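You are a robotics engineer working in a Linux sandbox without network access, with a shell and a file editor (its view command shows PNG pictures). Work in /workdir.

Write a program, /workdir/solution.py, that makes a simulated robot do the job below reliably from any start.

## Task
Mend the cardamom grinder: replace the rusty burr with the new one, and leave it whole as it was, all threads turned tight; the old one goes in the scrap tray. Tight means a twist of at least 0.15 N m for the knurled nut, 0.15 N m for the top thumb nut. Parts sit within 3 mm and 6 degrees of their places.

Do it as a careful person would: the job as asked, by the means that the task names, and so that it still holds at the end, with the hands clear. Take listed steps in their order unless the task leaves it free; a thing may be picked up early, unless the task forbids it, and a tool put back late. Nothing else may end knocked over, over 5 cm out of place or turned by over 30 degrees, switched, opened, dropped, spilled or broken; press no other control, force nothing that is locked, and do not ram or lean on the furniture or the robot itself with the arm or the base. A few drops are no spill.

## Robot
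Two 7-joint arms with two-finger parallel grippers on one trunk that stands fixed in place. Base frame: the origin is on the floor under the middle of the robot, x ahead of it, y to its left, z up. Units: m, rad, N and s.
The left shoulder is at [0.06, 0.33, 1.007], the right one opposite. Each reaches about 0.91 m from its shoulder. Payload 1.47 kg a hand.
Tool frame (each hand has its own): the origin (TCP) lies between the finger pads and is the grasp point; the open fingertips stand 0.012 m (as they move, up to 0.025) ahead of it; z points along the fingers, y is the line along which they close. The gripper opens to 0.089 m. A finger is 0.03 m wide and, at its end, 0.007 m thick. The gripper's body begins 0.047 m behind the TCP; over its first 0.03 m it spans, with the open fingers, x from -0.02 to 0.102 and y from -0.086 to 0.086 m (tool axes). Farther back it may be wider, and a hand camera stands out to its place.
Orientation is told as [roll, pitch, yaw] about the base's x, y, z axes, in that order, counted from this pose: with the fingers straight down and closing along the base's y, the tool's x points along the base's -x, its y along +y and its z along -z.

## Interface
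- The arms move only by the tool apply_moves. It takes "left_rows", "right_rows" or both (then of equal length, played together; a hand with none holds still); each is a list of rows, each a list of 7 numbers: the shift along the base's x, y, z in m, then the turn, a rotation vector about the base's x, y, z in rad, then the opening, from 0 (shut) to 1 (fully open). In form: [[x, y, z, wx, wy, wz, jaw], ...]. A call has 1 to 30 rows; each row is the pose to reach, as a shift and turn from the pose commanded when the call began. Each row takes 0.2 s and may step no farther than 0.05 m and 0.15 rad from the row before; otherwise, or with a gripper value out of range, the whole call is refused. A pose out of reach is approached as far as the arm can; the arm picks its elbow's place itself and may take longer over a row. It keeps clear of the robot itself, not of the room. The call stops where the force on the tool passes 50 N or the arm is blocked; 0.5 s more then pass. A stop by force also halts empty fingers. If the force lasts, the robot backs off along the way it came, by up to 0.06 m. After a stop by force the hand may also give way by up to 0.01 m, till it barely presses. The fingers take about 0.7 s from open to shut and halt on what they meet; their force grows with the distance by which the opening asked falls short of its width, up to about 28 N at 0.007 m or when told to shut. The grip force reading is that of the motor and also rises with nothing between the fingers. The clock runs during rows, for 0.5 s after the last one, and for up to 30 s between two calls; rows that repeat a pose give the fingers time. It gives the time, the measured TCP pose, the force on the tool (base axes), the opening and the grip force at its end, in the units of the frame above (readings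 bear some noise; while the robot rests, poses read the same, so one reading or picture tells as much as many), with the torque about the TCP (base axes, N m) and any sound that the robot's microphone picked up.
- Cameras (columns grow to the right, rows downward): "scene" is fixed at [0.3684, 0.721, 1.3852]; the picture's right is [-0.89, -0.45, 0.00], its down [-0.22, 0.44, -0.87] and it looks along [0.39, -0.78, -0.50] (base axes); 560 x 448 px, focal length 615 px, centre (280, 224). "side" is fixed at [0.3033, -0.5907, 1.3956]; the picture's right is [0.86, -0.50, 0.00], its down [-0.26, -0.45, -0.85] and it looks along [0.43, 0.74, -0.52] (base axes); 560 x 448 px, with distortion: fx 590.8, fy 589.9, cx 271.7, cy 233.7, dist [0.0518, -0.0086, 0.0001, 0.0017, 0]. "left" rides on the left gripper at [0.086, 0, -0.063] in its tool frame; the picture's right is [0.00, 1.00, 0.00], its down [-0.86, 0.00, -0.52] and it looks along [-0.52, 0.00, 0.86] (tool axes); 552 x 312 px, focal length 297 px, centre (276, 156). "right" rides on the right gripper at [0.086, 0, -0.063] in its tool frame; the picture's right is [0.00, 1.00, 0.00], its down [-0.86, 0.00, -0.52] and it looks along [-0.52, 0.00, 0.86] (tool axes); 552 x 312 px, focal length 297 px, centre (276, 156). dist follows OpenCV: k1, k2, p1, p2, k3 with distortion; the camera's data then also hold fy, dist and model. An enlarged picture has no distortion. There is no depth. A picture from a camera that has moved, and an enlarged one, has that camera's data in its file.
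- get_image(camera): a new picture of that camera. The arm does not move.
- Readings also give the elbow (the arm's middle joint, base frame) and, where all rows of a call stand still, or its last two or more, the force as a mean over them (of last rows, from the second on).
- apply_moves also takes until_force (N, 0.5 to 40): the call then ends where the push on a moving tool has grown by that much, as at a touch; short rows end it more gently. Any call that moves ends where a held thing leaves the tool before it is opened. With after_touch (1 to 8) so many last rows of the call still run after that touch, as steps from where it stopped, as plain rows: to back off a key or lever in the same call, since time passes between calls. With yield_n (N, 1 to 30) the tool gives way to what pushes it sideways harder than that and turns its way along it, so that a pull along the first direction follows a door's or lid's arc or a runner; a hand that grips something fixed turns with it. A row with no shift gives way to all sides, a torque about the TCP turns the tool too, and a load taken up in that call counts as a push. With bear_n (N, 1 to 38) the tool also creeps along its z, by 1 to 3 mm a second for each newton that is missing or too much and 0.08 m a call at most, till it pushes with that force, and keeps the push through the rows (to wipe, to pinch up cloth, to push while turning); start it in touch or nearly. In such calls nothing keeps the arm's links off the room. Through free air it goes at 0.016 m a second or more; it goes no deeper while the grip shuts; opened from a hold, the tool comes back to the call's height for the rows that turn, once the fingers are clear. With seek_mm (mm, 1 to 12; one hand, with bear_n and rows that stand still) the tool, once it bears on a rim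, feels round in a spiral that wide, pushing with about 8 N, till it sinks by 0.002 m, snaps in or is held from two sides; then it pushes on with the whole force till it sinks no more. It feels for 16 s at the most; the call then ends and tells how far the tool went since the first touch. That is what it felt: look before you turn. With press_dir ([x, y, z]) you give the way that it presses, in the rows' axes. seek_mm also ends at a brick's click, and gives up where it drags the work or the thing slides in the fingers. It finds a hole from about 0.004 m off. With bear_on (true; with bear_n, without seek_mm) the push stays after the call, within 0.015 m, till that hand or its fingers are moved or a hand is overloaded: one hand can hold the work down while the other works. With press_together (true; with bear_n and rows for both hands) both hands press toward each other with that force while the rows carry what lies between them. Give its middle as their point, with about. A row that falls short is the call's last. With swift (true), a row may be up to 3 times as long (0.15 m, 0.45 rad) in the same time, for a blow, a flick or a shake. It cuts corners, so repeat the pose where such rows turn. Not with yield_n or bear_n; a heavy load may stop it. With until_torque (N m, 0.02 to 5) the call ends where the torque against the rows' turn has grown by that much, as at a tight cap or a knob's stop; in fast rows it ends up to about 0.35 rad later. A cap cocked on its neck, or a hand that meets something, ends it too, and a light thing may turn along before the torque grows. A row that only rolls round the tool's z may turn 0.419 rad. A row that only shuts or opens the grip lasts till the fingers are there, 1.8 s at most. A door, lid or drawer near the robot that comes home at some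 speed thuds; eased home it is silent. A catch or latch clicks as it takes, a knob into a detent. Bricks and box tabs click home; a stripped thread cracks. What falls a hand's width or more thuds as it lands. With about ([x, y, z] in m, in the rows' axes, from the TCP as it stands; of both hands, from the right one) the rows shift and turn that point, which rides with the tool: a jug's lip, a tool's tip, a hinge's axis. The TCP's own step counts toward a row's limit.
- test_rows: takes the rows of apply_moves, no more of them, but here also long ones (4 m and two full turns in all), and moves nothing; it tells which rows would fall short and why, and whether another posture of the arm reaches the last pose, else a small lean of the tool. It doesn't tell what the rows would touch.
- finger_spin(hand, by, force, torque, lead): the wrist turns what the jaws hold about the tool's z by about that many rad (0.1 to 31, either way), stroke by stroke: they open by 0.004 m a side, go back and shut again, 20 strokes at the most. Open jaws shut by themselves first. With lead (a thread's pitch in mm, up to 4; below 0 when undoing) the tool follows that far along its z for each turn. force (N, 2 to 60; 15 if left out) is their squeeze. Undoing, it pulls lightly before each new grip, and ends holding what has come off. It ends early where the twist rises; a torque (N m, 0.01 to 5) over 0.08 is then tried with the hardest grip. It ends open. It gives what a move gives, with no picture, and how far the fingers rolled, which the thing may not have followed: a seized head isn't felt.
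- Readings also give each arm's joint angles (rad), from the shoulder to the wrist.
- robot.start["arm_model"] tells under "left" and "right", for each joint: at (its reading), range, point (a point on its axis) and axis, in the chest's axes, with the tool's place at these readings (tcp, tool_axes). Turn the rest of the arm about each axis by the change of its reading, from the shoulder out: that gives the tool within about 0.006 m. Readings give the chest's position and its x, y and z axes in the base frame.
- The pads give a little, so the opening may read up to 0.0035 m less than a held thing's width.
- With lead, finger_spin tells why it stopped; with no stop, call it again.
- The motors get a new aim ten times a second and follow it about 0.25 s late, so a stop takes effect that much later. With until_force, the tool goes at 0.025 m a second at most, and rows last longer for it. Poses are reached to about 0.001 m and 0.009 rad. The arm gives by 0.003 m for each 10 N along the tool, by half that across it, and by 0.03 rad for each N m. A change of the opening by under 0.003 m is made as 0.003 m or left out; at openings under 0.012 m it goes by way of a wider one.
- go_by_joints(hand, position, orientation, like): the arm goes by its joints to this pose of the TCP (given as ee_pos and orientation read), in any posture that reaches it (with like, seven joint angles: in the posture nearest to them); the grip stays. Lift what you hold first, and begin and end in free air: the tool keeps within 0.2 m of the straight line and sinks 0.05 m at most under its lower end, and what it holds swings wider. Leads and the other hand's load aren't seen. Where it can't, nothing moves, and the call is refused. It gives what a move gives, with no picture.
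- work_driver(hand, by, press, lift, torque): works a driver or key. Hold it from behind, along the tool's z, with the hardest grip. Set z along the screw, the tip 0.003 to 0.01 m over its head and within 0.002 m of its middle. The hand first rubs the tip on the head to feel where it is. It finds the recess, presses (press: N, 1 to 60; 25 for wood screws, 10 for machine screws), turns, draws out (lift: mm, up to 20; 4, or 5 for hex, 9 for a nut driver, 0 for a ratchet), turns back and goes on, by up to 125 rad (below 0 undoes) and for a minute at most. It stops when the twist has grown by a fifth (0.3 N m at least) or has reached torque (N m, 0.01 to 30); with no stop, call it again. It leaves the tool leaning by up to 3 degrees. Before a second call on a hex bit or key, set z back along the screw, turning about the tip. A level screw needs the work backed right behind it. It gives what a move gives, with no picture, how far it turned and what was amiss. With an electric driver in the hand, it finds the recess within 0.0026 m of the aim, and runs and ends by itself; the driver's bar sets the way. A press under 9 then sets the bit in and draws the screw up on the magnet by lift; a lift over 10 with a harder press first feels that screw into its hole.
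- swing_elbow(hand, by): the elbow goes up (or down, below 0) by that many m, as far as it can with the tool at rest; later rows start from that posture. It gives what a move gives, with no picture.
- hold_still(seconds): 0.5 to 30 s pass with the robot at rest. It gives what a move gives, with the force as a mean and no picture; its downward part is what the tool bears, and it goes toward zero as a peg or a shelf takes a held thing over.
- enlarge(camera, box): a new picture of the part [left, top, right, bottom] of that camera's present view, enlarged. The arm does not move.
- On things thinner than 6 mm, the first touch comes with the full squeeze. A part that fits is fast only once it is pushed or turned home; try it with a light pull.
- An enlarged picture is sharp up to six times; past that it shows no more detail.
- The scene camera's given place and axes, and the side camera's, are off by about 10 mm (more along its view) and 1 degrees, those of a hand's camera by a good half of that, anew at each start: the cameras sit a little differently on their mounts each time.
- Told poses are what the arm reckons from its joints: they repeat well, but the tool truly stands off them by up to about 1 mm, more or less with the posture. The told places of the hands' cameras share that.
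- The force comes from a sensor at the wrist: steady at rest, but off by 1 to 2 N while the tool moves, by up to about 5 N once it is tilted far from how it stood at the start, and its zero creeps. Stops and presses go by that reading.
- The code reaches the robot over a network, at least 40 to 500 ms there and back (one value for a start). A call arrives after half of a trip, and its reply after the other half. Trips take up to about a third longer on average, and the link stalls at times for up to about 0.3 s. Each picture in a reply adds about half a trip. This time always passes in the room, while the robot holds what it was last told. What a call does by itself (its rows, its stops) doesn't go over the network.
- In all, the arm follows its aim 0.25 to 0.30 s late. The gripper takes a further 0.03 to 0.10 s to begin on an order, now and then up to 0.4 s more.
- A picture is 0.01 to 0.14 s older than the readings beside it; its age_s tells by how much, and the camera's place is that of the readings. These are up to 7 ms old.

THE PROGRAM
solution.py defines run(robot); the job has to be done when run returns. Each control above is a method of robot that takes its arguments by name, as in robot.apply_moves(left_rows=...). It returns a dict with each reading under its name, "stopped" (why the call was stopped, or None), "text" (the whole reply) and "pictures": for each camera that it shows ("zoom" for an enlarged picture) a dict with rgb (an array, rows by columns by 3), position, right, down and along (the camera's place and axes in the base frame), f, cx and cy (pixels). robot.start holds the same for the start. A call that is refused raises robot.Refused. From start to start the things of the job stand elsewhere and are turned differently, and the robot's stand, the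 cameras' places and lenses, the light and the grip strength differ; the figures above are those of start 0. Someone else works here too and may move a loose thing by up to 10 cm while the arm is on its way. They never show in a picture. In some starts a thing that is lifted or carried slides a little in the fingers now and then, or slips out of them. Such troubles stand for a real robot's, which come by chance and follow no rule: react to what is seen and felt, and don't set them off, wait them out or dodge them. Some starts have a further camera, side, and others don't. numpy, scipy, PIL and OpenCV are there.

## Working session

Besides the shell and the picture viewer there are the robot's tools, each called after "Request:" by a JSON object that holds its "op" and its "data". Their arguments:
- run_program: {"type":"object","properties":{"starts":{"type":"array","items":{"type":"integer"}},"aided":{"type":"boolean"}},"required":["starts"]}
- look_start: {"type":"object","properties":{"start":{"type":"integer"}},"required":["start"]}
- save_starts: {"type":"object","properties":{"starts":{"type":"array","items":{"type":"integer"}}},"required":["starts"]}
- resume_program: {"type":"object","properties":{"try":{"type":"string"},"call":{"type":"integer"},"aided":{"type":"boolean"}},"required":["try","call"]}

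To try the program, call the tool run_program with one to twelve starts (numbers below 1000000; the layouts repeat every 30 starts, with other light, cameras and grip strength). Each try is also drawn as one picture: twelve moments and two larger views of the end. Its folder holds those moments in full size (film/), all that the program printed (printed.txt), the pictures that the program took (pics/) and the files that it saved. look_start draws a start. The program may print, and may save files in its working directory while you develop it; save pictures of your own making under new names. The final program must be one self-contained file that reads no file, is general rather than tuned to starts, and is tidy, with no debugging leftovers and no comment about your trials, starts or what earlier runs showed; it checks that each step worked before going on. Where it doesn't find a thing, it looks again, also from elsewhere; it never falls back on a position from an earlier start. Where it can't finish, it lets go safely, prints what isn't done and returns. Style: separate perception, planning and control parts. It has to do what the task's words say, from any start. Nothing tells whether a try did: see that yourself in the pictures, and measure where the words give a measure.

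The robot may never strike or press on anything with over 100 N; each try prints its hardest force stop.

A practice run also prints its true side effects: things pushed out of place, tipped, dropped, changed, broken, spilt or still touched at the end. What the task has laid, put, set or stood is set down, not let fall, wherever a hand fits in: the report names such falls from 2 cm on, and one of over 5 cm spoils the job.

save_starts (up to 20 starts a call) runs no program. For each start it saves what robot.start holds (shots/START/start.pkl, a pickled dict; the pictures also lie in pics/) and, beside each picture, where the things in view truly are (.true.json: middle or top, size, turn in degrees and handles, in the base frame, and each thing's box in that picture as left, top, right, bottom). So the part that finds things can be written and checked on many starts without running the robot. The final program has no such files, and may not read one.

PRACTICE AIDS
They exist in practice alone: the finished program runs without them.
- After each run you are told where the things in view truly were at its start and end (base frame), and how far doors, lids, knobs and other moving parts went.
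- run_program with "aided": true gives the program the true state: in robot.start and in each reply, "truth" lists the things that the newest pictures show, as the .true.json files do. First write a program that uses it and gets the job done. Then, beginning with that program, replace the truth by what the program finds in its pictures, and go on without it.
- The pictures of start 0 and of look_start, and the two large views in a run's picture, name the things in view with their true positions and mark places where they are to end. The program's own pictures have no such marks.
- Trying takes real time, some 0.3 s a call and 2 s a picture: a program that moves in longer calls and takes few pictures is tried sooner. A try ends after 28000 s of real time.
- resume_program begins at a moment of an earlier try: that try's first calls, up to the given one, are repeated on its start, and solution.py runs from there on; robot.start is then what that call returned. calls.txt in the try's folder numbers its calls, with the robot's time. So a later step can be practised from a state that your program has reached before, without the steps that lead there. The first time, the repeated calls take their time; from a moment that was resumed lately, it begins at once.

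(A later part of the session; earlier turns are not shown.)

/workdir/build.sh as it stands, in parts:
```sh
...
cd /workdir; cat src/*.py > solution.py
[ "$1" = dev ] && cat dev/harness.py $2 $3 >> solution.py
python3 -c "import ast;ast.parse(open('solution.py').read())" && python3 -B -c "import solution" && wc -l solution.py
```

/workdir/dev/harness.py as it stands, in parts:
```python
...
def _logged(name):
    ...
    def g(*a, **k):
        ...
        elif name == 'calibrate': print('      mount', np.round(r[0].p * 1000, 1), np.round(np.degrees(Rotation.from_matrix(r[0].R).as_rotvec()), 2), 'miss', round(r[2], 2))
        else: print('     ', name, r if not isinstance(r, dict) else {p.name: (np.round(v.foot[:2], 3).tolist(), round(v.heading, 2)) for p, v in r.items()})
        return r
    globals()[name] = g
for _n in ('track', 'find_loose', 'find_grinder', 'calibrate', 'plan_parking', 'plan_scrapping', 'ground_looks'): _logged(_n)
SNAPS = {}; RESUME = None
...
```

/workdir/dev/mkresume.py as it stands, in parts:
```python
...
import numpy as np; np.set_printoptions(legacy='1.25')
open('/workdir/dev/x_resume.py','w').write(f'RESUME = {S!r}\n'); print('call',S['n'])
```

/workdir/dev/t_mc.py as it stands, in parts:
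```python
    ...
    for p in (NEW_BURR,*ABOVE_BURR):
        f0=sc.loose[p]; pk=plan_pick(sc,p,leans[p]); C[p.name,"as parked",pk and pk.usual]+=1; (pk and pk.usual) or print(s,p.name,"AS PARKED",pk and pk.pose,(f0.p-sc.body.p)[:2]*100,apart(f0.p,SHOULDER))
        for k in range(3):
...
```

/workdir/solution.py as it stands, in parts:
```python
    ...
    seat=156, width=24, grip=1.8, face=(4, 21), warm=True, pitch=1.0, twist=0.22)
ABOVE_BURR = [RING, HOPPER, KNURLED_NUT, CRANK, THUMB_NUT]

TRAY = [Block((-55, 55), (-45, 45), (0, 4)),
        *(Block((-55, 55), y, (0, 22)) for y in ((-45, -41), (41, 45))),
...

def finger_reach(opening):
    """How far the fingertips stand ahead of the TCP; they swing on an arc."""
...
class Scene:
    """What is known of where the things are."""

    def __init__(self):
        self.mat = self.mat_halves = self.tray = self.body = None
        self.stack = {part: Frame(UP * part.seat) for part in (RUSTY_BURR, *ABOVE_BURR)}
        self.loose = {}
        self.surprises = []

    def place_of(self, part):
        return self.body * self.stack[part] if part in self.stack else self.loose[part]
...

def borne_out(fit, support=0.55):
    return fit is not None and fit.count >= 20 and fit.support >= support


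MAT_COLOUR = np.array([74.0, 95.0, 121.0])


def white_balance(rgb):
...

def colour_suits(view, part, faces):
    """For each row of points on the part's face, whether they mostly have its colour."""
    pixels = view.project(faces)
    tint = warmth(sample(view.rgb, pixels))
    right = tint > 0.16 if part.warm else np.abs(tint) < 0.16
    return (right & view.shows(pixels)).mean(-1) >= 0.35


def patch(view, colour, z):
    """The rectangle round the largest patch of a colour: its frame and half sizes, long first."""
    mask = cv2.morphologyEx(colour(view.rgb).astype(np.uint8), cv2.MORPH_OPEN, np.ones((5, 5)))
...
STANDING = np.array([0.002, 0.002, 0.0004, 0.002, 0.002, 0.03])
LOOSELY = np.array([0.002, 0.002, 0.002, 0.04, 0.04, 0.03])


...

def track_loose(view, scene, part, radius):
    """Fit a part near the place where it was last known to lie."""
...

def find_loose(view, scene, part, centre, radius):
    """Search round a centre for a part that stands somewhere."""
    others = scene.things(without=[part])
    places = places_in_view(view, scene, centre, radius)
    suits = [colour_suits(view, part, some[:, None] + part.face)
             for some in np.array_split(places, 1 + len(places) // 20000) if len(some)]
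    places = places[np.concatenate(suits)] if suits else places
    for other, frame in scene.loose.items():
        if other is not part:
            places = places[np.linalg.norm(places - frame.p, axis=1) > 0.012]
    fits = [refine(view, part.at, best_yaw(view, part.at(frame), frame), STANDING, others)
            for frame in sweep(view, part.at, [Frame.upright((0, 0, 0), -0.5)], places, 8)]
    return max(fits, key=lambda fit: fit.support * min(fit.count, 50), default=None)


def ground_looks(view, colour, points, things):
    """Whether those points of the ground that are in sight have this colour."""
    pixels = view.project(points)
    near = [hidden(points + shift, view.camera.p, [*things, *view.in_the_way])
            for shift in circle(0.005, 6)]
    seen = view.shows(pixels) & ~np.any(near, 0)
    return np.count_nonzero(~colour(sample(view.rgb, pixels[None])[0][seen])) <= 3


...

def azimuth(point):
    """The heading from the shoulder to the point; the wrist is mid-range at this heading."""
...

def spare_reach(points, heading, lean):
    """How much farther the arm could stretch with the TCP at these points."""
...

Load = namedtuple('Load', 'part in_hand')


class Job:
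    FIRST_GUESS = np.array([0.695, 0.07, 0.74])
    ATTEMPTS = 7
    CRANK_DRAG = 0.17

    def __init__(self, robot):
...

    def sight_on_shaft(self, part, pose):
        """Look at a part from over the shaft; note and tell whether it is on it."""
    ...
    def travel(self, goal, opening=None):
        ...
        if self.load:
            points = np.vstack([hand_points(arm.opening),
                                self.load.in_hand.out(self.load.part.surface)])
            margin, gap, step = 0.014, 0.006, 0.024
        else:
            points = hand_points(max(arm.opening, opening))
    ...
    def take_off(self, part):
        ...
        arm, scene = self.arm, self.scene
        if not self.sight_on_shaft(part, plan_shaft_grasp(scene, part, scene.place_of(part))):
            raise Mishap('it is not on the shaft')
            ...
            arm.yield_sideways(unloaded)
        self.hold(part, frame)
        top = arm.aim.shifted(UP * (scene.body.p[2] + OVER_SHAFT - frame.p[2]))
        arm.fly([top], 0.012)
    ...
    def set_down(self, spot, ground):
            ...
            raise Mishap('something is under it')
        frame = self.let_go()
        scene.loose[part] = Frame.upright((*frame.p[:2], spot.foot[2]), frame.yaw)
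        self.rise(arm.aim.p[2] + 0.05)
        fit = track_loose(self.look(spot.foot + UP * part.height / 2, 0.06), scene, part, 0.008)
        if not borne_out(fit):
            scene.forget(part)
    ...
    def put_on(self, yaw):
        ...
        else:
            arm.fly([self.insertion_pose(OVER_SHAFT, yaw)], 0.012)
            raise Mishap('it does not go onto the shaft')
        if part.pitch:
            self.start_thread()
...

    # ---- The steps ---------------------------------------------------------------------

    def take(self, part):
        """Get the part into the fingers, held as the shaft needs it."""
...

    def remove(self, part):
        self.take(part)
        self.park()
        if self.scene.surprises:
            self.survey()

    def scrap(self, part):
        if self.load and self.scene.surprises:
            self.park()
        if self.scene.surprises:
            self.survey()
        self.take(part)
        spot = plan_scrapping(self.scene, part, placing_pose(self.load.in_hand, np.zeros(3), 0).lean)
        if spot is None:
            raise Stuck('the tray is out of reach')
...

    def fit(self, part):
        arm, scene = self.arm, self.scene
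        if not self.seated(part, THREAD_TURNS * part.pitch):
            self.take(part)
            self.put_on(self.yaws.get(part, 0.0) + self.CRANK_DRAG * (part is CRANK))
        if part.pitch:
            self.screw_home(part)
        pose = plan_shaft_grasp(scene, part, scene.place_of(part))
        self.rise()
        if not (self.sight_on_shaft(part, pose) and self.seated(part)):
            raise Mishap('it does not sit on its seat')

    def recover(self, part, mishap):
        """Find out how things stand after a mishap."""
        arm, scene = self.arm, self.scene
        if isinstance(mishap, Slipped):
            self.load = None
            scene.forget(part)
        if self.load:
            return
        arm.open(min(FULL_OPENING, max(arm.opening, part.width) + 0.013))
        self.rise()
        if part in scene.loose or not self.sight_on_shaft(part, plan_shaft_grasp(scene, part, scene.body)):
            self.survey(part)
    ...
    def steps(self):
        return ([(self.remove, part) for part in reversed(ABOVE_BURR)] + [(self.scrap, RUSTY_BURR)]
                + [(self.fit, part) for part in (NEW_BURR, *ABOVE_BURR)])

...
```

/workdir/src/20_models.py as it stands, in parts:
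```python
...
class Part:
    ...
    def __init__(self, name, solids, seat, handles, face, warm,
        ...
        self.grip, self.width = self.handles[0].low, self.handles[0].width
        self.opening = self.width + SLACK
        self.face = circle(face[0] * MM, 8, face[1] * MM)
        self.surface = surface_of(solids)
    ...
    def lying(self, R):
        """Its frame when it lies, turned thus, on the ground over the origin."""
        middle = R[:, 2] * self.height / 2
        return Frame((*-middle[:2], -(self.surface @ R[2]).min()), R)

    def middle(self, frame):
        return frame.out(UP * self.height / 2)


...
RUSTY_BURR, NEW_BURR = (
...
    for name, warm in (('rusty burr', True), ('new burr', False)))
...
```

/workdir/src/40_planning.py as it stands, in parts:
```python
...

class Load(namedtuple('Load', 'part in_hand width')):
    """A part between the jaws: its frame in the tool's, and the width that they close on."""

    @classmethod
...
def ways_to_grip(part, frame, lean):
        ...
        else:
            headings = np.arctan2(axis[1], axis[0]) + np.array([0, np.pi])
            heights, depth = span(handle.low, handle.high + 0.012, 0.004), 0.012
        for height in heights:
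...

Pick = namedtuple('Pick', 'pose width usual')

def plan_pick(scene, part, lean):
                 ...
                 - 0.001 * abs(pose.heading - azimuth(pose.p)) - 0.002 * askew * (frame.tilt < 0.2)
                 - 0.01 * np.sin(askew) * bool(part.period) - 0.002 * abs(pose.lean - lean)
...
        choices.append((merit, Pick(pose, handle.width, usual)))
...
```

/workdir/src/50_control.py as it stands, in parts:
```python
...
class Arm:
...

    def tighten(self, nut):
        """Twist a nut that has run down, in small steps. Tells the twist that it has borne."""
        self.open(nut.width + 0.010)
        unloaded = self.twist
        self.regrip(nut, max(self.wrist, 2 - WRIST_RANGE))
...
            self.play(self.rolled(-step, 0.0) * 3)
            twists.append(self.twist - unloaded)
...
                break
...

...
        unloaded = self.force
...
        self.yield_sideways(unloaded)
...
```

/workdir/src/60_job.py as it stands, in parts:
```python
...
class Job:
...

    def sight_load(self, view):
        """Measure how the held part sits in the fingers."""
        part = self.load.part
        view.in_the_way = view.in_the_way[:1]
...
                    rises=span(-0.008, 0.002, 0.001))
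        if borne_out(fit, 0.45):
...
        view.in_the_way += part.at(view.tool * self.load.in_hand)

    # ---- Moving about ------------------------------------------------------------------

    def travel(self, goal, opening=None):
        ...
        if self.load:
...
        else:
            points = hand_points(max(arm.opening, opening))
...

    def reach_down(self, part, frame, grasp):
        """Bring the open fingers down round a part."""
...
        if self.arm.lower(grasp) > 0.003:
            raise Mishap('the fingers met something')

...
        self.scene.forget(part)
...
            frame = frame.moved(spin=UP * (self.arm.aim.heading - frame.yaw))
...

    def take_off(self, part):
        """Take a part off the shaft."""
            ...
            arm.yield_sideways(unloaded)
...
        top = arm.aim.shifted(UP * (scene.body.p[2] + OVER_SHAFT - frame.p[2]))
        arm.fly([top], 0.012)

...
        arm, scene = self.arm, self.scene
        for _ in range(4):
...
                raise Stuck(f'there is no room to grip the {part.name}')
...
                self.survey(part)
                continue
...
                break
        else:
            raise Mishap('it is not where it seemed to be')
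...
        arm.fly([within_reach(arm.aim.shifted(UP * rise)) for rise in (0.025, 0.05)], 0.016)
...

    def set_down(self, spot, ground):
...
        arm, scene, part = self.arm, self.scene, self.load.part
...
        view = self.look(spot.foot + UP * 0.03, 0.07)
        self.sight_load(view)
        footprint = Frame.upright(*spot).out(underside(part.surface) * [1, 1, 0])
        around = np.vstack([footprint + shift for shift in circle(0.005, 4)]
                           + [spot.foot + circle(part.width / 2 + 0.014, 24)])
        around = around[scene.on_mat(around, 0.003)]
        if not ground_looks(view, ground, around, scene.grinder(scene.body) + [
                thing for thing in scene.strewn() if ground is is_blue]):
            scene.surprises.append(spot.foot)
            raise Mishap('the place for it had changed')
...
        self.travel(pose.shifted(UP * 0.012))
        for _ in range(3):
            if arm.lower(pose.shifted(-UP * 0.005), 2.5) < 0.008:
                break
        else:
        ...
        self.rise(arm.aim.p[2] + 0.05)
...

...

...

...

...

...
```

```bash
cd /workdir && cat > /tmp/e2.py <<'E'
import sys; sys.path.insert(0,'/workdir/dev')
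from ed import *
sub(M,"""    Part(name, BURR, seat=68, handles=[(0, 20.3, 31.6, 18)], face=(6.6, 31.6), warm=warm,
         leans=(0.66,), tumbles=[(99, 0, 0), (180, 0, 0)])""",
"""    Part(name, BURR, seat=68, handles=[(0, 20.3, 31.6, 18), (0, 0, 9, 27.5)], face=(6.6, 31.6),
         warm=warm, leans=(0.66,), tumbles=[(99, 0, 0), (180, 0, 0)])""")
sub(P,"""                 - 0.01 * np.sin(askew) * bool(part.period) - 0.002 * abs(pose.lean - lean))""",
"""                 - 0.01 * np.sin(askew) * bool(part.period) - 0.002 * abs(pose.lean - lean)
                 - 0.002 * part.handles.index(handle))""")

# ---------------- control
meth(C,'tighten','''
    def tighten(self, nut):
        """Twist a nut that has run down, in small steps. Tells the twist that it has borne."""
        self.open(nut.width + 0.010)
        unloaded = self.twist
        self.regrip(nut, max(self.wrist, 2 - WRIST_RANGE))
        twists = [self.twist - unloaded]
        while max(twists) < nut.twist and self.wrist > -WRIST_RANGE and len(twists) < 50:
            step = np.clip((nut.twist - twists[-1]) / 3.5, 0.02, 0.07)
            self.play(self.rolled(-step, 0.0) * 3)
            twists.append(self.twist - unloaded)
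            if len(twists) > 10 and min(twists[-8:]) > max(TIGHT + 0.03, max(twists) - 0.04):
                break
        return max(twists)

    def loosen(self, nut):
        """Back a nut off its seat by half a turn."""
        unloaded = self.force
        self.regrip(nut, -np.pi / 2)
        self.yield_sideways(unloaded)
        self.play(self.rolled(np.pi, nut.pitch / 2, 0.2))
        self.open(nut.opening)
''')

# ---------------- job
sub(J,"""Load = namedtuple('Load', 'part in_hand')


""","")
meth(J,'sight_load','''
    def sight_load(self, view):
        """Measure how the held part sits in the fingers."""
        part = self.load.part
        view.in_the_way = view.in_the_way[:1]
        fit = track(view, part.at, view.tool * self.load.in_hand, 0.005, LOOSELY,
                    rises=span(-0.008, 0.002, 0.001))
        if borne_out(fit, 0.45):
            self.load = self.load._replace(in_hand=view.tool.inverse() * fit.frame)
        view.in_the_way += part.at(view.tool * self.load.in_hand)
''')
sub(J,"""            points = np.vstack([hand_points(arm.opening),
                                self.load.in_hand.out(self.load.part.surface)])
            margin, gap, step = 0.014, 0.006, 0.024
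""","""            points, margin, gap, step = self.load.points, 0.014, 0.006, 0.024
""")
meth(J,'reach_down','''
    def reach_down(self, part, frame, grasp):
        """Bring the open fingers down round a part."""
        tips = grasp.frame.out(hand_points(self.arm.jaw))[:, 2].min()
        near = frame.out(part.surface)
        near = near[np.linalg.norm((near - grasp.p)[:, :2], axis=1) < 0.045]
        self.arm.fly([grasp.shifted(UP * (near[:, 2].max() - tips + 0.004))], 0.03)
        if self.arm.lower(grasp) > 0.003:
            raise Mishap('the fingers met something')
''')
meth(J,'hold','''
    def hold(self, part, frame, width):
        self.scene.forget(part)
        if not part.period and frame.tilt < 0.2:
            frame = frame.moved(spin=UP * (self.arm.aim.heading - frame.yaw))
        self.load = Load(part, self.arm.tool.inverse() * frame, width)
''')
sub(J,"""        self.hold(part, frame)
        top =""","""        self.hold(part, frame, part.width)
        top =""")
meth(J,'pick_up','''
    def pick_up(self, part):
        """Pick up a loose part; tells whether it could be gripped as the shaft needs it."""
        arm, scene = self.arm, self.scene
        for _ in range(4):
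            frame, pick = scene.loose[part], plan_pick(scene, part, self.working_lean(part))
            if pick is None:
                raise Stuck(f'there is no room to grip the {part.name}')
            self.travel(pick.pose.shifted(UP * (HOVER - min(part.grip, 0.02))), pick.width + SLACK)
            if not self.sight_loose(part):
                self.survey(part)
                continue
            shift, swing = displacement(part, frame, scene.loose[part])
            if np.linalg.norm(shift) < 0.004 and abs(swing) < 0.1:
                break
        else:
            raise Mishap('it is not where it seemed to be')
        arm_of_grasp = turn(UP * swing) @ (pick.pose.p - frame.p)
        grasp = Pose(frame.p + shift + arm_of_grasp, pick.pose.heading + swing, pick.pose.lean)
        self.reach_down(part, scene.loose[part], grasp)
        arm.shut_on(pick.width)
        self.hold(part, scene.loose[part], pick.width)
        arm.fly([within_reach(arm.aim.shifted(UP * rise)) for rise in (0.025, 0.05)], 0.016)
        return pick.usual
''')
meth(J,'set_down','''
    def set_down(self, spot, ground):
        """Put the held part down on a spot, if the ground there has the colour that it should."""
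        arm, scene, part = self.arm, self.scene, self.load.part
        heading = easiest(spot.yaw - self.load.askew, spot.foot)
        self.travel(self.load.resting_pose(spot.foot, heading).shifted(
            UP * 0.062 - 0.02 * level(heading)))
        view = self.look(spot.foot + UP * 0.03, 0.07)
        self.sight_load(view)
        footprint = Frame.upright(*spot).out(underside(part.surface) * [1, 1, 0])
        around = np.vstack([footprint + shift for shift in circle(0.005, 4)]
                           + [spot.foot + circle(part.width / 2 + 0.014, 24)])
        around = around[scene.on_mat(around, 0.003)]
        if not ground_looks(view, ground, around, scene.grinder(scene.body) + [
                thing for thing in scene.strewn() if ground is is_blue]):
            scene.surprises.append(spot.foot)
            raise Mishap('the place for it had changed')
        pose = self.load.resting_pose(spot.foot, heading)
        self.travel(pose.shifted(UP * 0.012))
        for _ in range(3):
            if arm.lower(pose.shifted(-UP * 0.005), 2.5) < 0.008:
                break
        else:
            arm.move([pose.shifted(UP * 0.06)], 0.012)
            scene.surprises.append(spot.foot)
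            raise Mishap('something is under it')
        scene.loose[part] = settled(part, self.let_go(), spot.foot[2])
        self.rise(arm.aim.p[2] + 0.05)
        if not self.sight_loose(part):
            scene.forget(part)
            raise Mishap('it does not stay where it was put')
''')
meth(J,'let_go','''
    def let_go(self):
        """Open the fingers; tells where the part was."""
        load, self.load = self.load, None
        frame = self.arm.tool * load.in_hand
        self.arm.open(load.width + SLACK)
        return frame
''')
meth(J,'park','''
    def park(self):
        """Put the held part on the mat, leaving room for those still to come off."""
        scene, part = self.scene, self.load.part
        later = [other for other in ABOVE_BURR if other in scene.stack and RUSTY_BURR in scene.stack]
        for parts in (later + [part], [part]):
            spot = plan_parking(scene, self.load, {other: self.working_lean(other) for other in parts})
            if spot:
                return self.set_down(spot, is_blue)
        raise Stuck(f'there is no room on the mat for the {part.name}')
''')
meth(J,'insertion_pose','''
    def insertion_pose(self, height, yaw, nudge=(0.0, 0.0, 0.0)):
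        """The pose that holds the part on the shaft's axis with its foot at this height."""
        load, body = self.load, self.scene.body
        headings = shaft_headings(self.scene, load.part, body.yaw + yaw - load.askew)
        return load.pose(body.p + UP * height + nudge, max(
            headings, key=lambda h: min(0.002, spare_reach(*load.pose(body.p + UP * OVER_SHAFT, h)))))
''')
meth(J,'start_thread','''
    def start_thread(self):
        """Give the held nut a first part of a turn about its own axis."""
        arm, load = self.arm, self.load
        foot = (arm.aim.frame * load.in_hand).p - UP * 0.7 * MM
        arm.move([load.pose(foot, arm.aim.heading - angle) for angle in span(0, 1.0, 0.25)], 0.003)
''')
meth(J,'screw_home','''
    def reach_for_nut(self, nut):
        """Bring the open fingers round a nut that is on the shaft."""
        arm, scene = self.arm, self.scene
        frame = Frame(scene.body.p + UP * scene.stack[nut].p[2])
        grasp = grasp_pose(nut, frame.p, azimuth(frame.p), 0.0)
        if np.linalg.norm(arm.aim.p - grasp.p) > 0.012:
            self.travel(self.over_shaft(grasp), nut.opening)
            self.reach_down(nut, frame, grasp)
        else:
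            arm.fly([grasp._replace(heading=arm.aim.heading)], 0.003)

    def screw_home(self, nut):
        """Run a nut that is on the shaft down its thread, and tighten it."""
        arm, scene = self.arm, self.scene
        self.reach_for_nut(nut)
        arm.run_down(nut, (scene.stack[nut].p[2] - nut.seat) / nut.pitch - 0.2)
        scene.stack[nut] = Frame(UP * nut.seat)
        twist = arm.tighten(nut)
        arm.open(nut.opening)
        if twist < TIGHT + 0.02:
            raise Mishap(f'it bore a twist of only {twist:.2f} N m')
        print(f'The {nut.name} is tight: {twist:.2f} N m.')

    def swing(self, part, nut, angle):
        """Turn the part under a loose nut: the fingers straddle the nut and push the part's spoke."""
        arm, scene = self.arm, self.scene
        opening, sense = nut.width + 0.009, np.sign(angle)
        spoke = next(solid for solid in part.solids if isinstance(solid, Block))
        corner = np.array([FINGER_HALF, opening / 2])
        idle = np.arctan2(corner[1], corner[0]) - np.arcsin(spoke.high[1] / np.linalg.norm(corner))
        frame = scene.place_of(part)
        heading = min((easiest(frame.yaw + flip, frame.p) for flip in (0, np.pi)),
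                      key=lambda h: abs(h + sense * idle - azimuth(frame.p)))
        tips = scene.body.p + UP * (part.seat + spoke.high[2] - 0.005)
        pose = pinch(tips, opening, heading, 0.0)
        self.travel(self.over_shaft(pose), opening)
        self.reach_down(nut, scene.place_of(nut), pose)
        arm.play(arm.rolled(sense * idle + angle, 0.0, 0.1), until_torque=0.1)
        arm.play(arm.rolled(-sense * 0.3, 0.0))
        self.rise()
''')
meth(J,'take','''
    def take(self, part):
        """Get the part into the fingers, held as the shaft needs it."""
        if part in self.scene.stack:
            return self.take_off(part)
        for _ in range(5):
            if self.load and self.load.serves(self.working_lean(part)):
                return
            if self.load:
                self.park()
            self.pick_up(part)
        raise Mishap('it could not be gripped the right way')
''')
sub(J,"""        spot = plan_scrapping(self.scene, part, placing_pose(self.load.in_hand, np.zeros(3), 0).lean)
""","""        spot = plan_scrapping(self.scene, self.load)
""")
E
python3 /tmp/e2.py; sed -n '/^def plan_pick/,/^Spot/p' src/40_planning.py
```

```text
def plan_pick(scene, part, lean):
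    """The best grasp of a loose part: the usual one with this lean, if that can be had.

    Its heading is the part's yaw, if that serves, so that the part goes back as it came.
    """
    frame, choices = scene.loose[part], []
    for pose, handle in ways_to_grip(part, frame, lean):
        load = Load(part, pose.frame.inverse() * frame, handle.width)
        covered = spare_reach(*pose.shifted(UP * 0.02)) > 0.002 and purchase(load, handle)
        if covered < 0.005:
            continue
        askew = abs(wrap(pose.heading - frame.yaw))
        usual = (handle is part.handles[0] and pose.lean == lean and frame.tilt < 0.2
                 and not (part.period and np.sin(askew) > 0.3))
        landing = load.resting_pose(np.zeros(3), 0.0).frame * load.in_hand
        fall = landing.out(part.surface)[:, 2].min()
        merit = (0.012 * usual + 0.5 * min(covered, 0.008) - 0.015 * landing.tilt - fall
                 - 0.001 * abs(pose.heading - azimuth(pose.p)) - 0.002 * askew * (frame.tilt < 0.2)
                 - 0.01 * np.sin(askew) * bool(part.period) - 0.002 * abs(pose.lean - lean)
                 - 0.002 * part.handles.index(handle))
        choices.append((merit, Pick(pose, handle.width, usual)))
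    for known in (0.05, 0.09, 0.15, 0.25):
        terrain = Terrain(scene, scene.obstacles(without=[part]), known)
        best_merit, best = -np.inf, None
        for merit, pick in sorted(choices, key=lambda choice: -choice[0]):
            if merit + 0.010 > best_merit:
                room = min(0.010, terrain.room(hand_points(pick.width + SLACK), pick.pose))
                if room > 0 and merit + room > best_merit:
                    best_merit, best = merit + room, pick
        if best:
            return best
    return None


Spot = namedtuple('Spot', 'foot yaw')
```

```bash
cd /workdir && cat > /tmp/e3.py <<'E'
import sys; sys.path.insert(0,'/workdir/dev')
from ed import *
# models
sub(M,"""        middle = R[:, 2] * self.height / 2
        return Frame((*-middle[:2], -(self.surface @ R[2]).min()), R)

    def middle(self, frame):
        return frame.out(UP * self.height / 2)
""","""        return Frame((*-(R @ self.middle)[:2], -(self.surface @ R[2]).min()), R)

    def bearing(self, frame):
        \"\"\"The heading that the jaws have to suit; any serves for a round part that stands.\"\"\"
        if abs(frame.R[2, 2]) < 0.9:
            return float(np.arctan2(frame.R[1, 2], frame.R[0, 2]))
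        return frame.yaw if self.period else 0.0
""")
sub(M,"""        self.opening = self.width + SLACK
""","""        self.opening, self.middle = self.width + SLACK, UP * self.handles[0].high / 2
""")
sub(M,"""        self.surprises = []
""","""        self.surprises = []
        self.decoys = []
""")
sub(M,'''    """What is known of where the things are."""
''','''    """What is known of where the things are.

    stack holds frames within the body's, loose holds frames within the base's. At a surprise the
    ground looked wrong; a decoy looked like a part from afar, but not from close by.
    """
''')
# planning
sub(P,"""class Load(namedtuple('Load', 'part in_hand width')):
    \"\"\"A part between the jaws: its frame in the tool's, and the width that they close on.\"\"\"
""","""class Load(namedtuple('Load', 'part in_hand width serves', defaults=[True])):
    \"\"\"A part between the jaws: its frame in the tool's, the width that they close on, and
    whether this hold serves to put it on the shaft.\"\"\"
""")
sub(P,"Pick = namedtuple('Pick', 'pose width usual')","Pick = namedtuple('Pick', 'pose width serves')")
sub(P,"""            headings = np.arctan2(axis[1], axis[0]) + np.array([0, np.pi])
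""","""            headings = part.bearing(frame) + np.array([0, np.pi])
""")
# finding
redef(F,'colour_suits','''
def colour_suits(view, part, faces):
    """For each row of points on the part, whether enough of them have its colour."""
    pixels = view.project(faces)
    rgb = sample(view.rgb, pixels)
    tint = warmth(rgb)
    right = tint > 0.16 if part.warm else np.abs(tint) < 0.16
    green = rgb[..., 1] > 1.15 * np.maximum(rgb[..., 0], rgb[..., 2]) + 5
    return (right & ~green & view.shows(pixels)).mean(-1) >= 0.35
''')
sub(F,"""LOOSELY = np.array([0.002, 0.002, 0.002, 0.04, 0.04, 0.03])
""","""LYING = np.array([0.002, 0.002, 0.0006, 0.02, 0.02, 0.12])
LOOSELY = np.array([0.002, 0.002, 0.002, 0.04, 0.04, 0.03])
""")
redef(F,'track_loose','''
def in_colour(view, part, fit):
    """The fit, without its support if the part hasn't its colour there."""
    suits = colour_suits(view, part, fit.frame.out(part.face)[None])[0]
    return fit if suits else fit._replace(support=0.0)


def track_loose(view, scene, part, radius):
    """Fit a part near the place where it was last known to lie."""
    frame = scene.loose[part]
    return in_colour(view, part, track(view, part.at, frame, radius, LYING, scene.things([part]),
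                                       yaw_limit=0.3 * (frame.tilt < 0.3)))


def track_held(view, load):
    """Fit a held part, which may have slid and tipped between the pads."""
    pads = Frame(UP * (finger_reach(load.width) - 0.005))
    fits = []
    for tip in (0.0, 0.15, -0.15, 0.3, -0.3, 0.5, -0.5):
        frame = view.tool * pads.moved(spin=(0, tip, 0)) * pads.inverse() * load.in_hand
        fits.append(track(view, load.part.at, frame, 0.005, LOOSELY, rises=span(-0.008, 0.002, MM)))
        if borne_out(fits[0], 0.75):
            break
    return max(fits, key=evidence)
''')
redef(F,'find_loose','''
def find_loose(view, scene, part, centre, radius):
    """Search round a centre for a part that stands there, or else for one that has tumbled."""
    others = scene.things(without=[part])
    places = places_in_view(view, scene, centre, radius)
    taken = [frame.out(other.middle) for other, frame in scene.loose.items() if other is not part]
    for place in taken + scene.decoys:
        places = places[np.linalg.norm((places - place)[:, :2], axis=1) > 0.012]
    tumbled = [Frame.upright(np.zeros(3), yaw) * lie
               for lie in part.tumbles for yaw in np.arange(0, 6.2, np.pi / 10)]
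    standing = Frame.upright(np.zeros(3), azimuth(centre))
    fits = []
    for rests, face, spread in (([standing], part.face, STANDING),
                                (tumbled, circle(0.003, 4, part.width / 2), LYING)):
        if rests and len(places) and not any(borne_out(fit, 0.85) for fit in fits):
            batches = np.array_split(places, 1 + len(places) // 20000)
            suits = np.concatenate([colour_suits(view, part, some[:, None] + face) for some in batches])
            for frame in sweep(view, part.at, rests, places[suits], 8):
                if frame.tilt < 0.3:
                    frame = best_yaw(view, part.at(frame), frame)
                fits.append(refine(view, part.at, frame, spread, others))
    return max(fits, key=evidence, default=None)
''')
sub(E,"""def borne_out(fit, support=0.55):
    return fit is not None and fit.count >= 20 and fit.support >= support
""","""def borne_out(fit, support=0.55):
    return fit is not None and fit.count >= 20 and fit.support >= support


def evidence(fit):
    return (fit.support - 0.5) * np.sqrt(fit.count) if fit and fit.count else -np.inf
""")
# azimuth belongs to the models now
s=open('/workdir/'+P).read(); a=s.index('def azimuth'); b=s.index('def spare_reach'); az=s[a:b]
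open('/workdir/'+P,'w').write(s[:a]+s[b:])
sub(M,"def finger_reach(opening):",az+"def finger_reach(opening):")

# job
meth(J,'sight_load','''
    def sight_loose(self, part):
        """Look at a loose part from close by; note and tell whether it is there."""
        scene = self.scene
        middle = scene.loose[part].out(part.middle)
        view = self.look(middle, 0.06)
        fit = track_loose(view, scene, part, 0.008)
        if not borne_out(fit, 0.8):
            found = find_loose(view, scene, part, middle, 0.045)
            fit = max([fit, found] if borne_out(found, 0.65) else [fit], key=evidence)
        scene.forget(part)
        if borne_out(fit):
            scene.loose[part] = fit.frame
        return borne_out(fit)

    def sight_load(self, view):
        """Measure how the held part sits in the fingers."""
        view.in_the_way = view.in_the_way[:1]
        fit = track_held(view, self.load)
        if borne_out(fit, 0.45):
            self.load = self.load._replace(in_hand=view.tool.inverse() * fit.frame)
        view.in_the_way += self.load.part.at(view.tool * self.load.in_hand)

    def yaw_error(self, part):
        """Look how far a part on the shaft is turned from how it was."""
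        scene = self.scene
        known = scene.stack[part]
        self.rise()
        if not self.sight_on_shaft(part):
            scene.stack[part] = known
        turned = scene.stack[part].yaw - self.yaws[part]
        return (turned + part.period / 2) % part.period - part.period / 2
''')
meth(J,'sight_on_shaft','''
    def sight_on_shaft(self, part):
        """Look at a part from over the shaft; note and tell whether it is on it."""
        scene = self.scene
        expected = scene.stack.get(part, Frame.upright(UP * part.seat, self.yaws.get(part, 0.0)))
        grasp = plan_shaft_grasp(scene, part, scene.body * expected)
        self.travel(self.over_shaft(grasp), part.opening)
        view = self.look(scene.body.p + UP * max(part.seat, 0.09), 0.062)
        self.sight_grinder(view)
        fit = track_on_shaft(view, scene, part, expected.p[2] - 0.002, expected.p[2] + 0.002,
                             scene.body.yaw + expected.yaw, 0.4)
        if not borne_out(fit):
            fit = track_on_shaft(view, scene, part, part.seat - 0.002, SHAFT_TOP,
                                 scene.body.yaw, np.pi)
        scene.forget(part)
        if borne_out(fit):
            scene.stack[part] = scene.body.inverse() * fit.frame
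        return borne_out(fit)
''')
sub(J,"""        if not self.sight_on_shaft(part, plan_shaft_grasp(scene, part, scene.place_of(part))):""","""        if not self.sight_on_shaft(part):""")
sub(J,"""    def hold(self, part, frame, width):""","""    def hold(self, part, frame, width, serves=True):""")
sub(J,"self.arm.tool.inverse() * frame, width)","self.arm.tool.inverse() * frame, width, serves)")
meth(J,'pick_up','''
    def pick_up(self, part):
        """Pick up a loose part, looking for it anew whenever it is not where it was."""
        arm, scene = self.arm, self.scene
        for _ in range(6):
            if part not in scene.loose:
                self.survey(part)
            frame, pick = scene.loose[part], plan_pick(scene, part, self.working_lean(part))
            if pick is None:
                raise Stuck(f'there is no room to grip the {part.name}')
            self.travel(pick.pose.shifted(UP * (HOVER - min(part.grip, 0.02))), pick.width + SLACK)
            if not self.sight_loose(part):
                scene.decoys.append(frame.out(part.middle))
                continue
            seen = scene.loose[part]
            swing = wrap(part.bearing(seen) - part.bearing(frame))
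            if np.linalg.norm(seen.p - frame.p) < 0.004 and abs(swing) < 0.1:
                break
        else:
            raise Mishap('it is not where it seemed to be')
        scene.decoys = []
        grasp = Pose(seen.p + turn(UP * swing) @ (pick.pose.p - frame.p),
                     pick.pose.heading + swing, pick.pose.lean)
        self.reach_down(part, seen, grasp)
        arm.shut_on(pick.width)
        self.hold(part, seen, pick.width, pick.serves)
        arm.fly([within_reach(arm.aim.shifted(UP * rise)) for rise in (0.025, 0.05)], 0.016)
''')
sub(J,"""        scene.loose[part] = settled(part, self.let_go(), spot.foot[2])
        self.rise(arm.aim.p[2] + 0.05)
        if not self.sight_loose(part):
            scene.forget(part)
""","""        frame = self.let_go()
        scene.loose[part] = Frame.upright((*frame.p[:2], spot.foot[2]), frame.yaw)
        self.rise(arm.aim.p[2] + 0.05)
        if not self.sight_loose(part):
""")
sub(J,"""            arm.fly([self.insertion_pose(OVER_SHAFT, yaw)], 0.012)
""","""            arm.fly([self.insertion_pose(OVER_SHAFT, yaw)], 0.012)
            self.load = self.load._replace(serves=False)
""")
meth(J,'take','''
    def fasten(self, nut):
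        """Tighten a nut, and once more from a better start if that has turned the part under it."""
        under = ABOVE_BURR[ABOVE_BURR.index(nut) - 1]
        lead = DRAG.get(under, 0.0)
        for attempts_left in (2, 1, 0):
            self.screw_home(nut)
            error = self.yaw_error(under)
            if abs(error) < 0.06 or not attempts_left:
                return
            lead -= 0.7 * np.clip(error, -0.15, 0.15) * (under in DRAG)
            self.reach_for_nut(nut)
            self.arm.loosen(nut)
            self.scene.stack[nut] = Frame(UP * (nut.seat + nut.pitch / 2))
            for _ in range(4):
                error = self.yaw_error(under) - lead
                if abs(error) < 0.03:
                    break
                self.swing(under, nut, -np.clip(error, -0.8, 0.8))

    def take(self, part):
        """Get the part into the fingers, in any way."""
        if part in self.scene.stack:
            self.take_off(part)
        elif not self.load:
            self.pick_up(part)
''')
meth(J,'remove','''
    def remove(self, part):
        scene = self.scene
        if part in scene.loose and not plan_pick(scene, part, self.working_lean(part)):
            return
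        self.take(part)
        self.park()
        if scene.surprises:
            self.survey()
''')
meth(J,'fit','''
    def fit(self, part):
        if not self.seated(part, THREAD_TURNS * part.pitch):
            for _ in range(5):
                self.take(part)
                if self.load.serves:
                    break
                self.park()
            else:
                raise Mishap('it could not be gripped the right way')
            self.put_on(self.yaws.get(part, 0.0) + DRAG.get(part, 0.0))
        if part.pitch:
            self.fasten(part)
        self.rise()
        if not (self.sight_on_shaft(part) and self.seated(part)):
            raise Mishap('it does not sit on its seat')

    def check(self, part):
        """See that the scrapped part still lies in the tray."""
        self.survey()
        if self.load or not self.scene.in_tray(self.scene.loose[part].out(part.middle)):
            self.scrap(part)
''')
sub(J,"""        if part in scene.loose or not self.sight_on_shaft(part, plan_shaft_grasp(scene, part, scene.body)):""",
"""        if part in scene.loose or not self.sight_on_shaft(part):""")
sub(J,"""                + [(self.fit, part) for part in (NEW_BURR, *ABOVE_BURR)])""","""                + [(self.fit, part) for part in (NEW_BURR, *ABOVE_BURR)] + [(self.check, RUSTY_BURR)])""")
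sub(J,"    CRANK_DRAG = 0.17\n","")
sub(M,"ABOVE_BURR = [RING, HOPPER, KNURLED_NUT, CRANK, THUMB_NUT]\n","ABOVE_BURR = [RING, HOPPER, KNURLED_NUT, CRANK, THUMB_NUT]\nDRAG = {CRANK: 0.17}  # the turn that a part makes along with its nut as that is tightened\n")
sub(J,"""    # ---- The steps ---------------------------------------------------------------------

""","")
sub(J,"""    def remove(self, part):""","""    # ---- The steps ---------------------------------------------------------------------

    def remove(self, part):""")
sub('dev/harness.py',"else: print('     ', name, r if","elif name == 'plan_pick': print('      pick', r and (np.round(r.pose.p, 3), round(r.pose.heading, 2), r.pose.lean, r.width, r.serves))\n        else: print('     ', name, r if")
sub('dev/t_mc.py',"pk.usual","pk.serves",0)
E
python3 /tmp/e3.py && python3 dev/mkresume.py 016_start1 'fit crank' && ./build.sh dev dev/x_resume.py && python3 -m pyflakes solution.py 2>/dev/null | head
cat > dev/t_neg.py <<'E'
from dims import *
run=sys.argv[1]; R=load(run)
order=[RING,HOPPER,KNURLED_NUT,CRANK,THUMB_NUT]
for i,r in enumerate(R):
    if not r['tag'].endswith('sight_on_shaft'): continue
    sc=scene_of(r); v=view_of(R,i); out=[]
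    for p in [NEW_BURR,RUSTY_BURR]+order:
        if p in sc.stack or any(q.seat>p.seat for q in sc.stack): continue
        f=track_on_shaft(v,sc,p,p.seat-.002,p.seat+.002,sc.body.yaw,.4); g=track_on_shaft(v,sc,p,p.seat-.002,SHAFT_TOP,sc.body.yaw,np.pi)
        out.append(f'{p.name[:7]} {f.support:.2f}/{g.support:.2f}'+('c' if in_colour(v,p,g).support else ''))
        if len(out)>2: break
    top=max(sc.stack,key=lambda p:(p.seat,p is RING)); f=track_on_shaft(v,sc,top,top.seat-.002,SHAFT_TOP,sc.body.yaw,np.pi)
    print(i,'top',top.name,f'{f.support:.2f} {in_colour(v,top,f).support:.2f} z{(f.frame.p[2]-sc.body.p[2]-top.seat)*1000:.1f}','|',*out)
E
cd dev && python3 t_neg.py 016_start1
```

```text
8 top thumb nut 0.84 0.84 z-0.4 |
11 top crank 0.99 0.99 z3.1 | thumb n 0.14/0.14
14 top knurled nut 0.86 0.86 z0.9 | crank 0.20/0.19c thumb n 0.13/0.17
17 top hopper 0.95 0.95 z-0.2 | knurled 0.13/0.22 crank 0.24/0.19 thumb n 0.10/0.10
20 top grinding ring 0.97 0.97 z1.6 | new bur 0.95/0.95 hopper 0.17/0.19 knurled 0.41/0.41c
23 top rusty burr 0.96 0.96 z0.9 | new bur 0.96/0.96 grindin 0.56/0.63c hopper 0.10/0.20
31 top new burr 1.00 1.00 z-0.8 | rusty b 1.00/1.00 grindin 0.53/0.64c hopper 0.12/0.21
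34 top grinding ring 0.95 0.95 z1.3 | rusty b 1.00/1.00 hopper 0.14/0.13 knurled 0.38/0.38c
37 top hopper 0.98 0.98 z-0.1 | knurled 0.13/0.21 crank 0.21/0.28 thumb n 0.11/0.06
40 top knurled nut 0.84 0.84 z0.8 | crank 0.28/0.20c thumb n 0.15/0.15Traceback (most recent call last):
  File "/tmp/e3.py", line 105, in <module>
    sub(E,"""def borne_out(fit, support=0.55):
    ~~~^^^^^^^^^^^^^^^^^^^^^^^^^^^^^^^^^^^^^^^
        return fit is not None and fit.count >= 20 and fit.support >= support
        ^^^^^^^^^^^^^^^^^^^^^^^^^^^^^^^^^^^^^^^^^^^^^^^^^^^^^^^^^^^^^^^^^^^^^
    ...<5 lines>...
        return (fit.support - 0.5) * np.sqrt(fit.count) if fit and fit.count else -np.inf
        ^^^^^^^^^^^^^^^^^^^^^^^^^^^^^^^^^^^^^^^^^^^^^^^^^^^^^^^^^^^^^^^^^^^^^^^^^^^^^^^^^
    """)
    ^^^^
  File "/workdir/dev/ed.py", line 4, in sub
    assert s.count(a)>=1,('NOT FOUND',p,a[:60])
           ^^^^^^^^^^^^^
AssertionError: ('NOT FOUND', '/workdir/src/30_edges.py', 'def borne_out(fit, support=0.55):\n    return fit is not None')
```

```bash
cd /workdir && grep -n "def borne_out" src/*.py; python3 - <<'E'
s=open('/tmp/e3.py').read()
i=s.index('sub(E,"""def borne_out')
s="import sys; sys.path.insert(0,'/workdir/dev')\nfrom ed import *\n"+s[i:].replace('sub(E,"""def borne_out','sub(F,"""def borne_out')
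open('/tmp/e3b.py','w').write(s)
E
python3 /tmp/e3b.py; sed -n '/^Fit =/,$p' src/30_edges.py | tail -12; grep -n "def evidence" src/*
```

```text
src/32_finding.py:1:def borne_out(fit, support=0.55):
            slope = np.hstack([pull, np.cross(points - fitted.p, pull)])
            step = np.zeros(6)
            for scale in (0.6 * reach, 0.4 * reach, 0.3 * reach):
                weighted = slope.T * (0.5 * found / (1 + ((offsets - slope @ step) / scale) ** 2))
                step = np.linalg.solve(weighted @ slope + stiffness,
                                       weighted @ offsets - stiffness @ change)
            change += step
            fitted = frame.moved(change[:3], change[3:])
    agree = found & (np.abs(offsets - slope @ step) < 1.3)
    return Fit(fitted, float(agree.mean()), len(agree))


src/32_finding.py:5:def evidence(fit):
```

```bash
cd /workdir && python3 - <<'E'
import sys; sys.path.insert(0,'/workdir/dev')
from ed import *
sub(J,"""        if not borne_out(fit):
            fit = track_on_shaft(view, scene, part, part.seat - 0.002, SHAFT_TOP,
                                 scene.body.yaw, np.pi)
        scene.forget(part)
        if borne_out(fit):
            scene.stack[part] = scene.body.inverse() * fit.frame
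        return borne_out(fit)
""","""        if not borne_out(fit, 0.75):
            anywhere = track_on_shaft(view, scene, part, part.seat - 0.002, SHAFT_TOP,
                                      scene.body.yaw, np.pi)
            fit = max(fit, anywhere, key=evidence)
        there = borne_out(fit, 0.55 if part in scene.stack else 0.72)
        scene.forget(part)
        if there:
            scene.stack[part] = scene.body.inverse() * fit.frame
        return there
""")
sub('dev/harness.py',"'plan_scrapping', 'ground_looks')","'plan_scrapping', 'ground_looks', 'plan_pick')")
E
python3 dev/mkresume.py 016_start1 'fit crank' && ./build.sh dev dev/x_resume.py && (python3 -m pyflakes solution.py 2>&1 | head -5)
```

```text
call 221
2006 solution.py
python3.13: No module named pyflakes
```

Request:
{"op": "resume_program", "data": {"try": "016_start1", "call": 221, "aided": true}}

```text
start 1: the program ran to its end; ended at 619 s after 142 calls; force stops 0; side effects: none; picture: runs/017_start1/film.png
truly, at the start (base frame, m): cardamom grinder body middle [0.663, 0.095, 0.82], turned -60.0 degrees; new burr middle [0.791, 0.07, 0.752], turned 70.0 degrees; grinding ring middle [0.663, 0.095, 0.816], turned -60.0 degrees; grinder hopper middle [0.663, 0.095, 0.842], turned -60.0 degrees; grinder crank middle [0.663, 0.065, 0.896], turned -90.0 degrees; knurled nut middle [0.663, 0.095, 0.876], turned -60.0 degrees; top thumb nut middle [0.663, 0.095, 0.903], turned -60.0 degrees; rusty burr middle [0.663, 0.095, 0.82], turned -60.0 degrees; scrap top [0.711, -0.111, 0.741], turned -100.0 degrees
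truly, at the end (base frame, m): cardamom grinder body middle [0.664, 0.095, 0.82], turned -60.0 degrees; new burr middle [0.663, 0.095, 0.82], turned 79.0 degrees; grinding ring middle [0.663, 0.095, 0.816], turned -61.0 degrees; grinder hopper middle [0.663, 0.095, 0.842], turned -54.0 degrees; grinder crank middle [0.669, 0.064, 0.894], turned -80.0 degrees; knurled nut middle [0.664, 0.095, 0.876], turned 84.0 degrees; top thumb nut middle [0.652, 0.232, 0.747], turned 84.0 degrees; rusty burr middle [0.711, -0.108, 0.756], turned -74.0 degrees; scrap top [0.711, -0.111, 0.741], turned -100.0 degrees; clean tag middle [0.61, -0.458, 0.767], turned 0.0 degrees; dry tag middle [0.61, -0.418, 0.767], turned 0.0 degrees; tag block middle [0.61, -0.438, 0.735], turned -90.0 degrees
Trouble with the crank: it does not sit on its seat.
Trouble with the crank: it does not sit on its seat.
Trouble with the crank: it does not sit on its seat.
Trouble with the crank: it does not sit on its seat.
Trouble with the crank: it does not sit on its seat.
Trouble with the crank: it does not sit on its seat.
Stopped: the crank gave trouble again and again.
Not done: fit the crank, fit the thumb nut, check the rusty burr.
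t =618.8
```

```bash
cd /workdir && ./lg.sh 017_start1 '## fit crank' 170 | head -75
```

```text
## fit crank call 223
 pick (array([.76 .171 .763]) np.float64(-.0) .0 np.float64(.022) True)
 ~ body e=[-1.2 -1.1 -.8] yaw=-59.7/-60.0 tilt=.1/0 
 ~ thumb nut e=[-.9 -1. -.5] yaw=-35.9/84.0 tilt=.0/0 
 ~ crank e=[-14.2 91.7 -.6] yaw=-.1/-30.0 tilt=.1/0 
 ~ rusty burr e=[-1. -2. -.2] yaw=-35.9/-74.0 tilt=.1/0 
 ~ new burr stack e=[ . -1.4 -.9] yaw=-21.3/79.0 tilt=.1/0 [ .4 . 67.1]
 ~ grinding ring stack e=[ .5 -1.2 .8] yaw=-21.0/-61.0 tilt=1.7/0 [ .3 .8 69.7]
 ~ hopper stack e=[-.3 -1.2 -.8] yaw=120.1/-54.0 tilt=.3/0 [ .1 -.3 76.1]
 ~ knurled nut stack e=[-.5 -.9 -.2] yaw=-59.7/84.0 tilt=.4/0 [ .3 .7 134.6]
224 t=465.8 pick_up>travel r5 p=[.7602 .1722 .8322] F=[.4 .2 -.9] Mz=.0 w=.0352 crank[.801 .107 .752]y-26t0 
225 pic0 fit>pick_up>sight_loose
 track sup=.01 n=75
 find_loose sup=.53 n=49
226 t=469.8 overviews>travel r12 p=[.5885 .0532 1.2387] F=[.5 1.0 -.2] Mz=-.07 w=.0887 crank[.805 .079 .752]y-30t0 cpu=.6
227 pic1 fit>pick_up>survey>overviews
228 pic2 fit>pick_up>survey>overviews
229 pic3 fit>pick_up>survey>overviews
230 pic4 fit>pick_up>survey>overviews
 track sup=.87 n=651
 track sup=1.00 n=86
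 track sup=.97 n=59
 find_loose sup=.96 n=94
 pick (array([.829 .066 .776]) np.float64(-1.04) .66 np.float64(.0176) False)
 ~ body e=[-1.8 -1. -.8] yaw=-59.9/-60.0 tilt=.0/0 
 ~ crank e=[-1.6 -1.1 -.8] yaw=-29.6/-30.0 tilt=.0/0 
231 t=475.9 pick_up>travel r16 p=[.8293 .0665 .8445] F=[.2 .4 -.5] Mz=-.03 w=.0308 cpu=1.3
232 pic5 fit>pick_up>sight_loose
 track sup=.98 n=51
 ~ crank e=[-.8 -1. -.8] yaw=-29.8/-30.0 tilt=.2/0 
233 t=477.3 pick_up>reach_down r2 p=[.8307 .067 .8004] F=[.3 .8 .0] Mz=-.05 w=.0308 
234 t=479.6 reach_down>lower r8 p=[.8308 .067 .7778] F=[.1 .6 .1] Mz=-.03 w=.0308 
235 t=480.6 pick_up>shut_on r1 p=[.8307 .0669 .7776] F=[.2 .6 .0] Mz=-.03 w=.0177 crank[.805 .079 .752]y-29t0 
 ~ load crank [-64. 31.2 1.6] e=[-.8 -1. -.8] yaw=-29.8/-29.0 tilt=.2/0
236 t=482.2 fit>pick_up r4 p=[.8308 .0673 .8274] F=[.3 .8 -.6] Mz=-.06 w=.0177 crank[.805 .079 .802]y-29t0 
 plan_parking Spot(foot=array([.7301 .2014 .7362]) yaw=np.float64(.3141592653589793))
237 t=484.8 set_down>travel r8 p=[.766 .2272 .8407] F=[.8 .9 -.8] Mz=-.11 w=.0177 crank[.74 .216 .815]y19t0 
238 pic6 fit>park>set_down
 track sup=.87 n=15
 track sup=.67 n=18
 track sup=.00 n=0
 track sup=.67 n=21
 track sup=.65 n=23
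 track sup=.52 n=21
 track sup=.47 n=15
 ground_looks True
239 t=486.5 set_down>travel r3 p=[.7856 .2224 .7897] F=[.5 .9 -.7] Mz=-.08 w=.0177 crank[.76 .211 .764]y19t0 
240 t=488.5 set_down>lower r6 p=[.7858 .2225 .7776] F=[.8 .8 -.1] Mz=-.1 w=.0177 crank[.76 .211 .752]y19t0 STOP6: force 
241 t=489.6 let_go>open r1 p=[.7858 .2225 .7776] F=[.5 .7 -.1] Mz=-.07 w=.0304 
 ~ crank e=[-.2 -.5 -.8] yaw=18.3/19.0 tilt=.0/0 
242 t=490.6 set_down>rise r2 p=[.7845 .2229 .8266] F=[.9 1.0 -.4] Mz=-.1 w=.0304 
243 pic7 fit>park>set_down>sight_loose
 track sup=.97 n=40
 find_loose sup=.83 n=42
 pick (array([.733 .201 .763]) np.float64(.32) .0 np.float64(.022) True)
 ~ crank e=[ 1.9 .1 -.8] yaw=18.4/19.0 tilt=.0/0 
244 t=493.7 pick_up>travel r7 p=[.7336 .2025 .8314] F=[.2 .1 -.5] Mz=.0 w=.0352 cpu=.8
245 pic8 fit>pick_up>sight_loose
 track sup=.97 n=76
 ~ crank e=[-.8 -1. -.9] yaw=19.1/19.0 tilt=.3/0 
246 t=495.0 pick_up>reach_down r2 p=[.7317 .2006 .7774] F=[.6 .5 -.5] Mz=.0 w=.0352 
247 t=496.6 reach_down>lower r5 p=[.7312 .2012 .7639] F=[.5 .5 -.7] Mz=.0 w=.0352 
248 t=497.7 pick_up>shut_on r1 p=[.7313 .2012 .764] F=[.6 .6 -.5] Mz=.01 w=.0219 
 ~ load crank [-.6 -.3 27.5] e=[-.8 -1. -.9] yaw=19.1/19.0 tilt=.3/0
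249 t=499.2 fit>pick_up r4 p=[.7312 .201 .8135] F=[.5 .3 -1.1] Mz=-.01 w=.0219 crank[.76 .212 .801]y19t0 
250 t=502.6 put_on>travel r14 p=[.6632 .095 .9397] F=[.5 .5 -.9] Mz=.0 w=.0219 crank[.668 .065 .928]y-80t1 
251 pic9 fit>put_on
 track sup=.93 n=86
 track sup=.88 n=313
 ~ body e=[-.9 -1.2 -1. ] yaw=-59.8/-60.0 tilt=.1/0 
 ~ load crank [-1. -.2 27.6] e=[-.3 -.9 -1.9] yaw=-80.2/-80.0 tilt=1.0/1
252 t=503.8 fit>put_on r1 p=[.6636 .0943 .9352] F=[.5 .5 -1.1] Mz=.0 w=.0219 crank[.669 .064 .924]y-80t1 
253 t=505.3 put_on>lower r10 p=[.6637 .0947 .9283] F=[.0 .8 -.9] Mz=.01 w=.0219 crank[.669 .065 .917]y-80t1 STOP4: force 
254 t=507.6 put_on>lower r8 p=[.6636 .0948 .9078] F=[-.5 1.3 2.1] Mz=.0 w=.0219 crank[.669 .065 .896]y-80t1 
255 t=508.6 let_go>open r1 p=[.6636 .0945 .9051] F=[.6 .5 -.6] Mz=.01 w=.0352 crank[.669 .064 .894]y-80t7 
```

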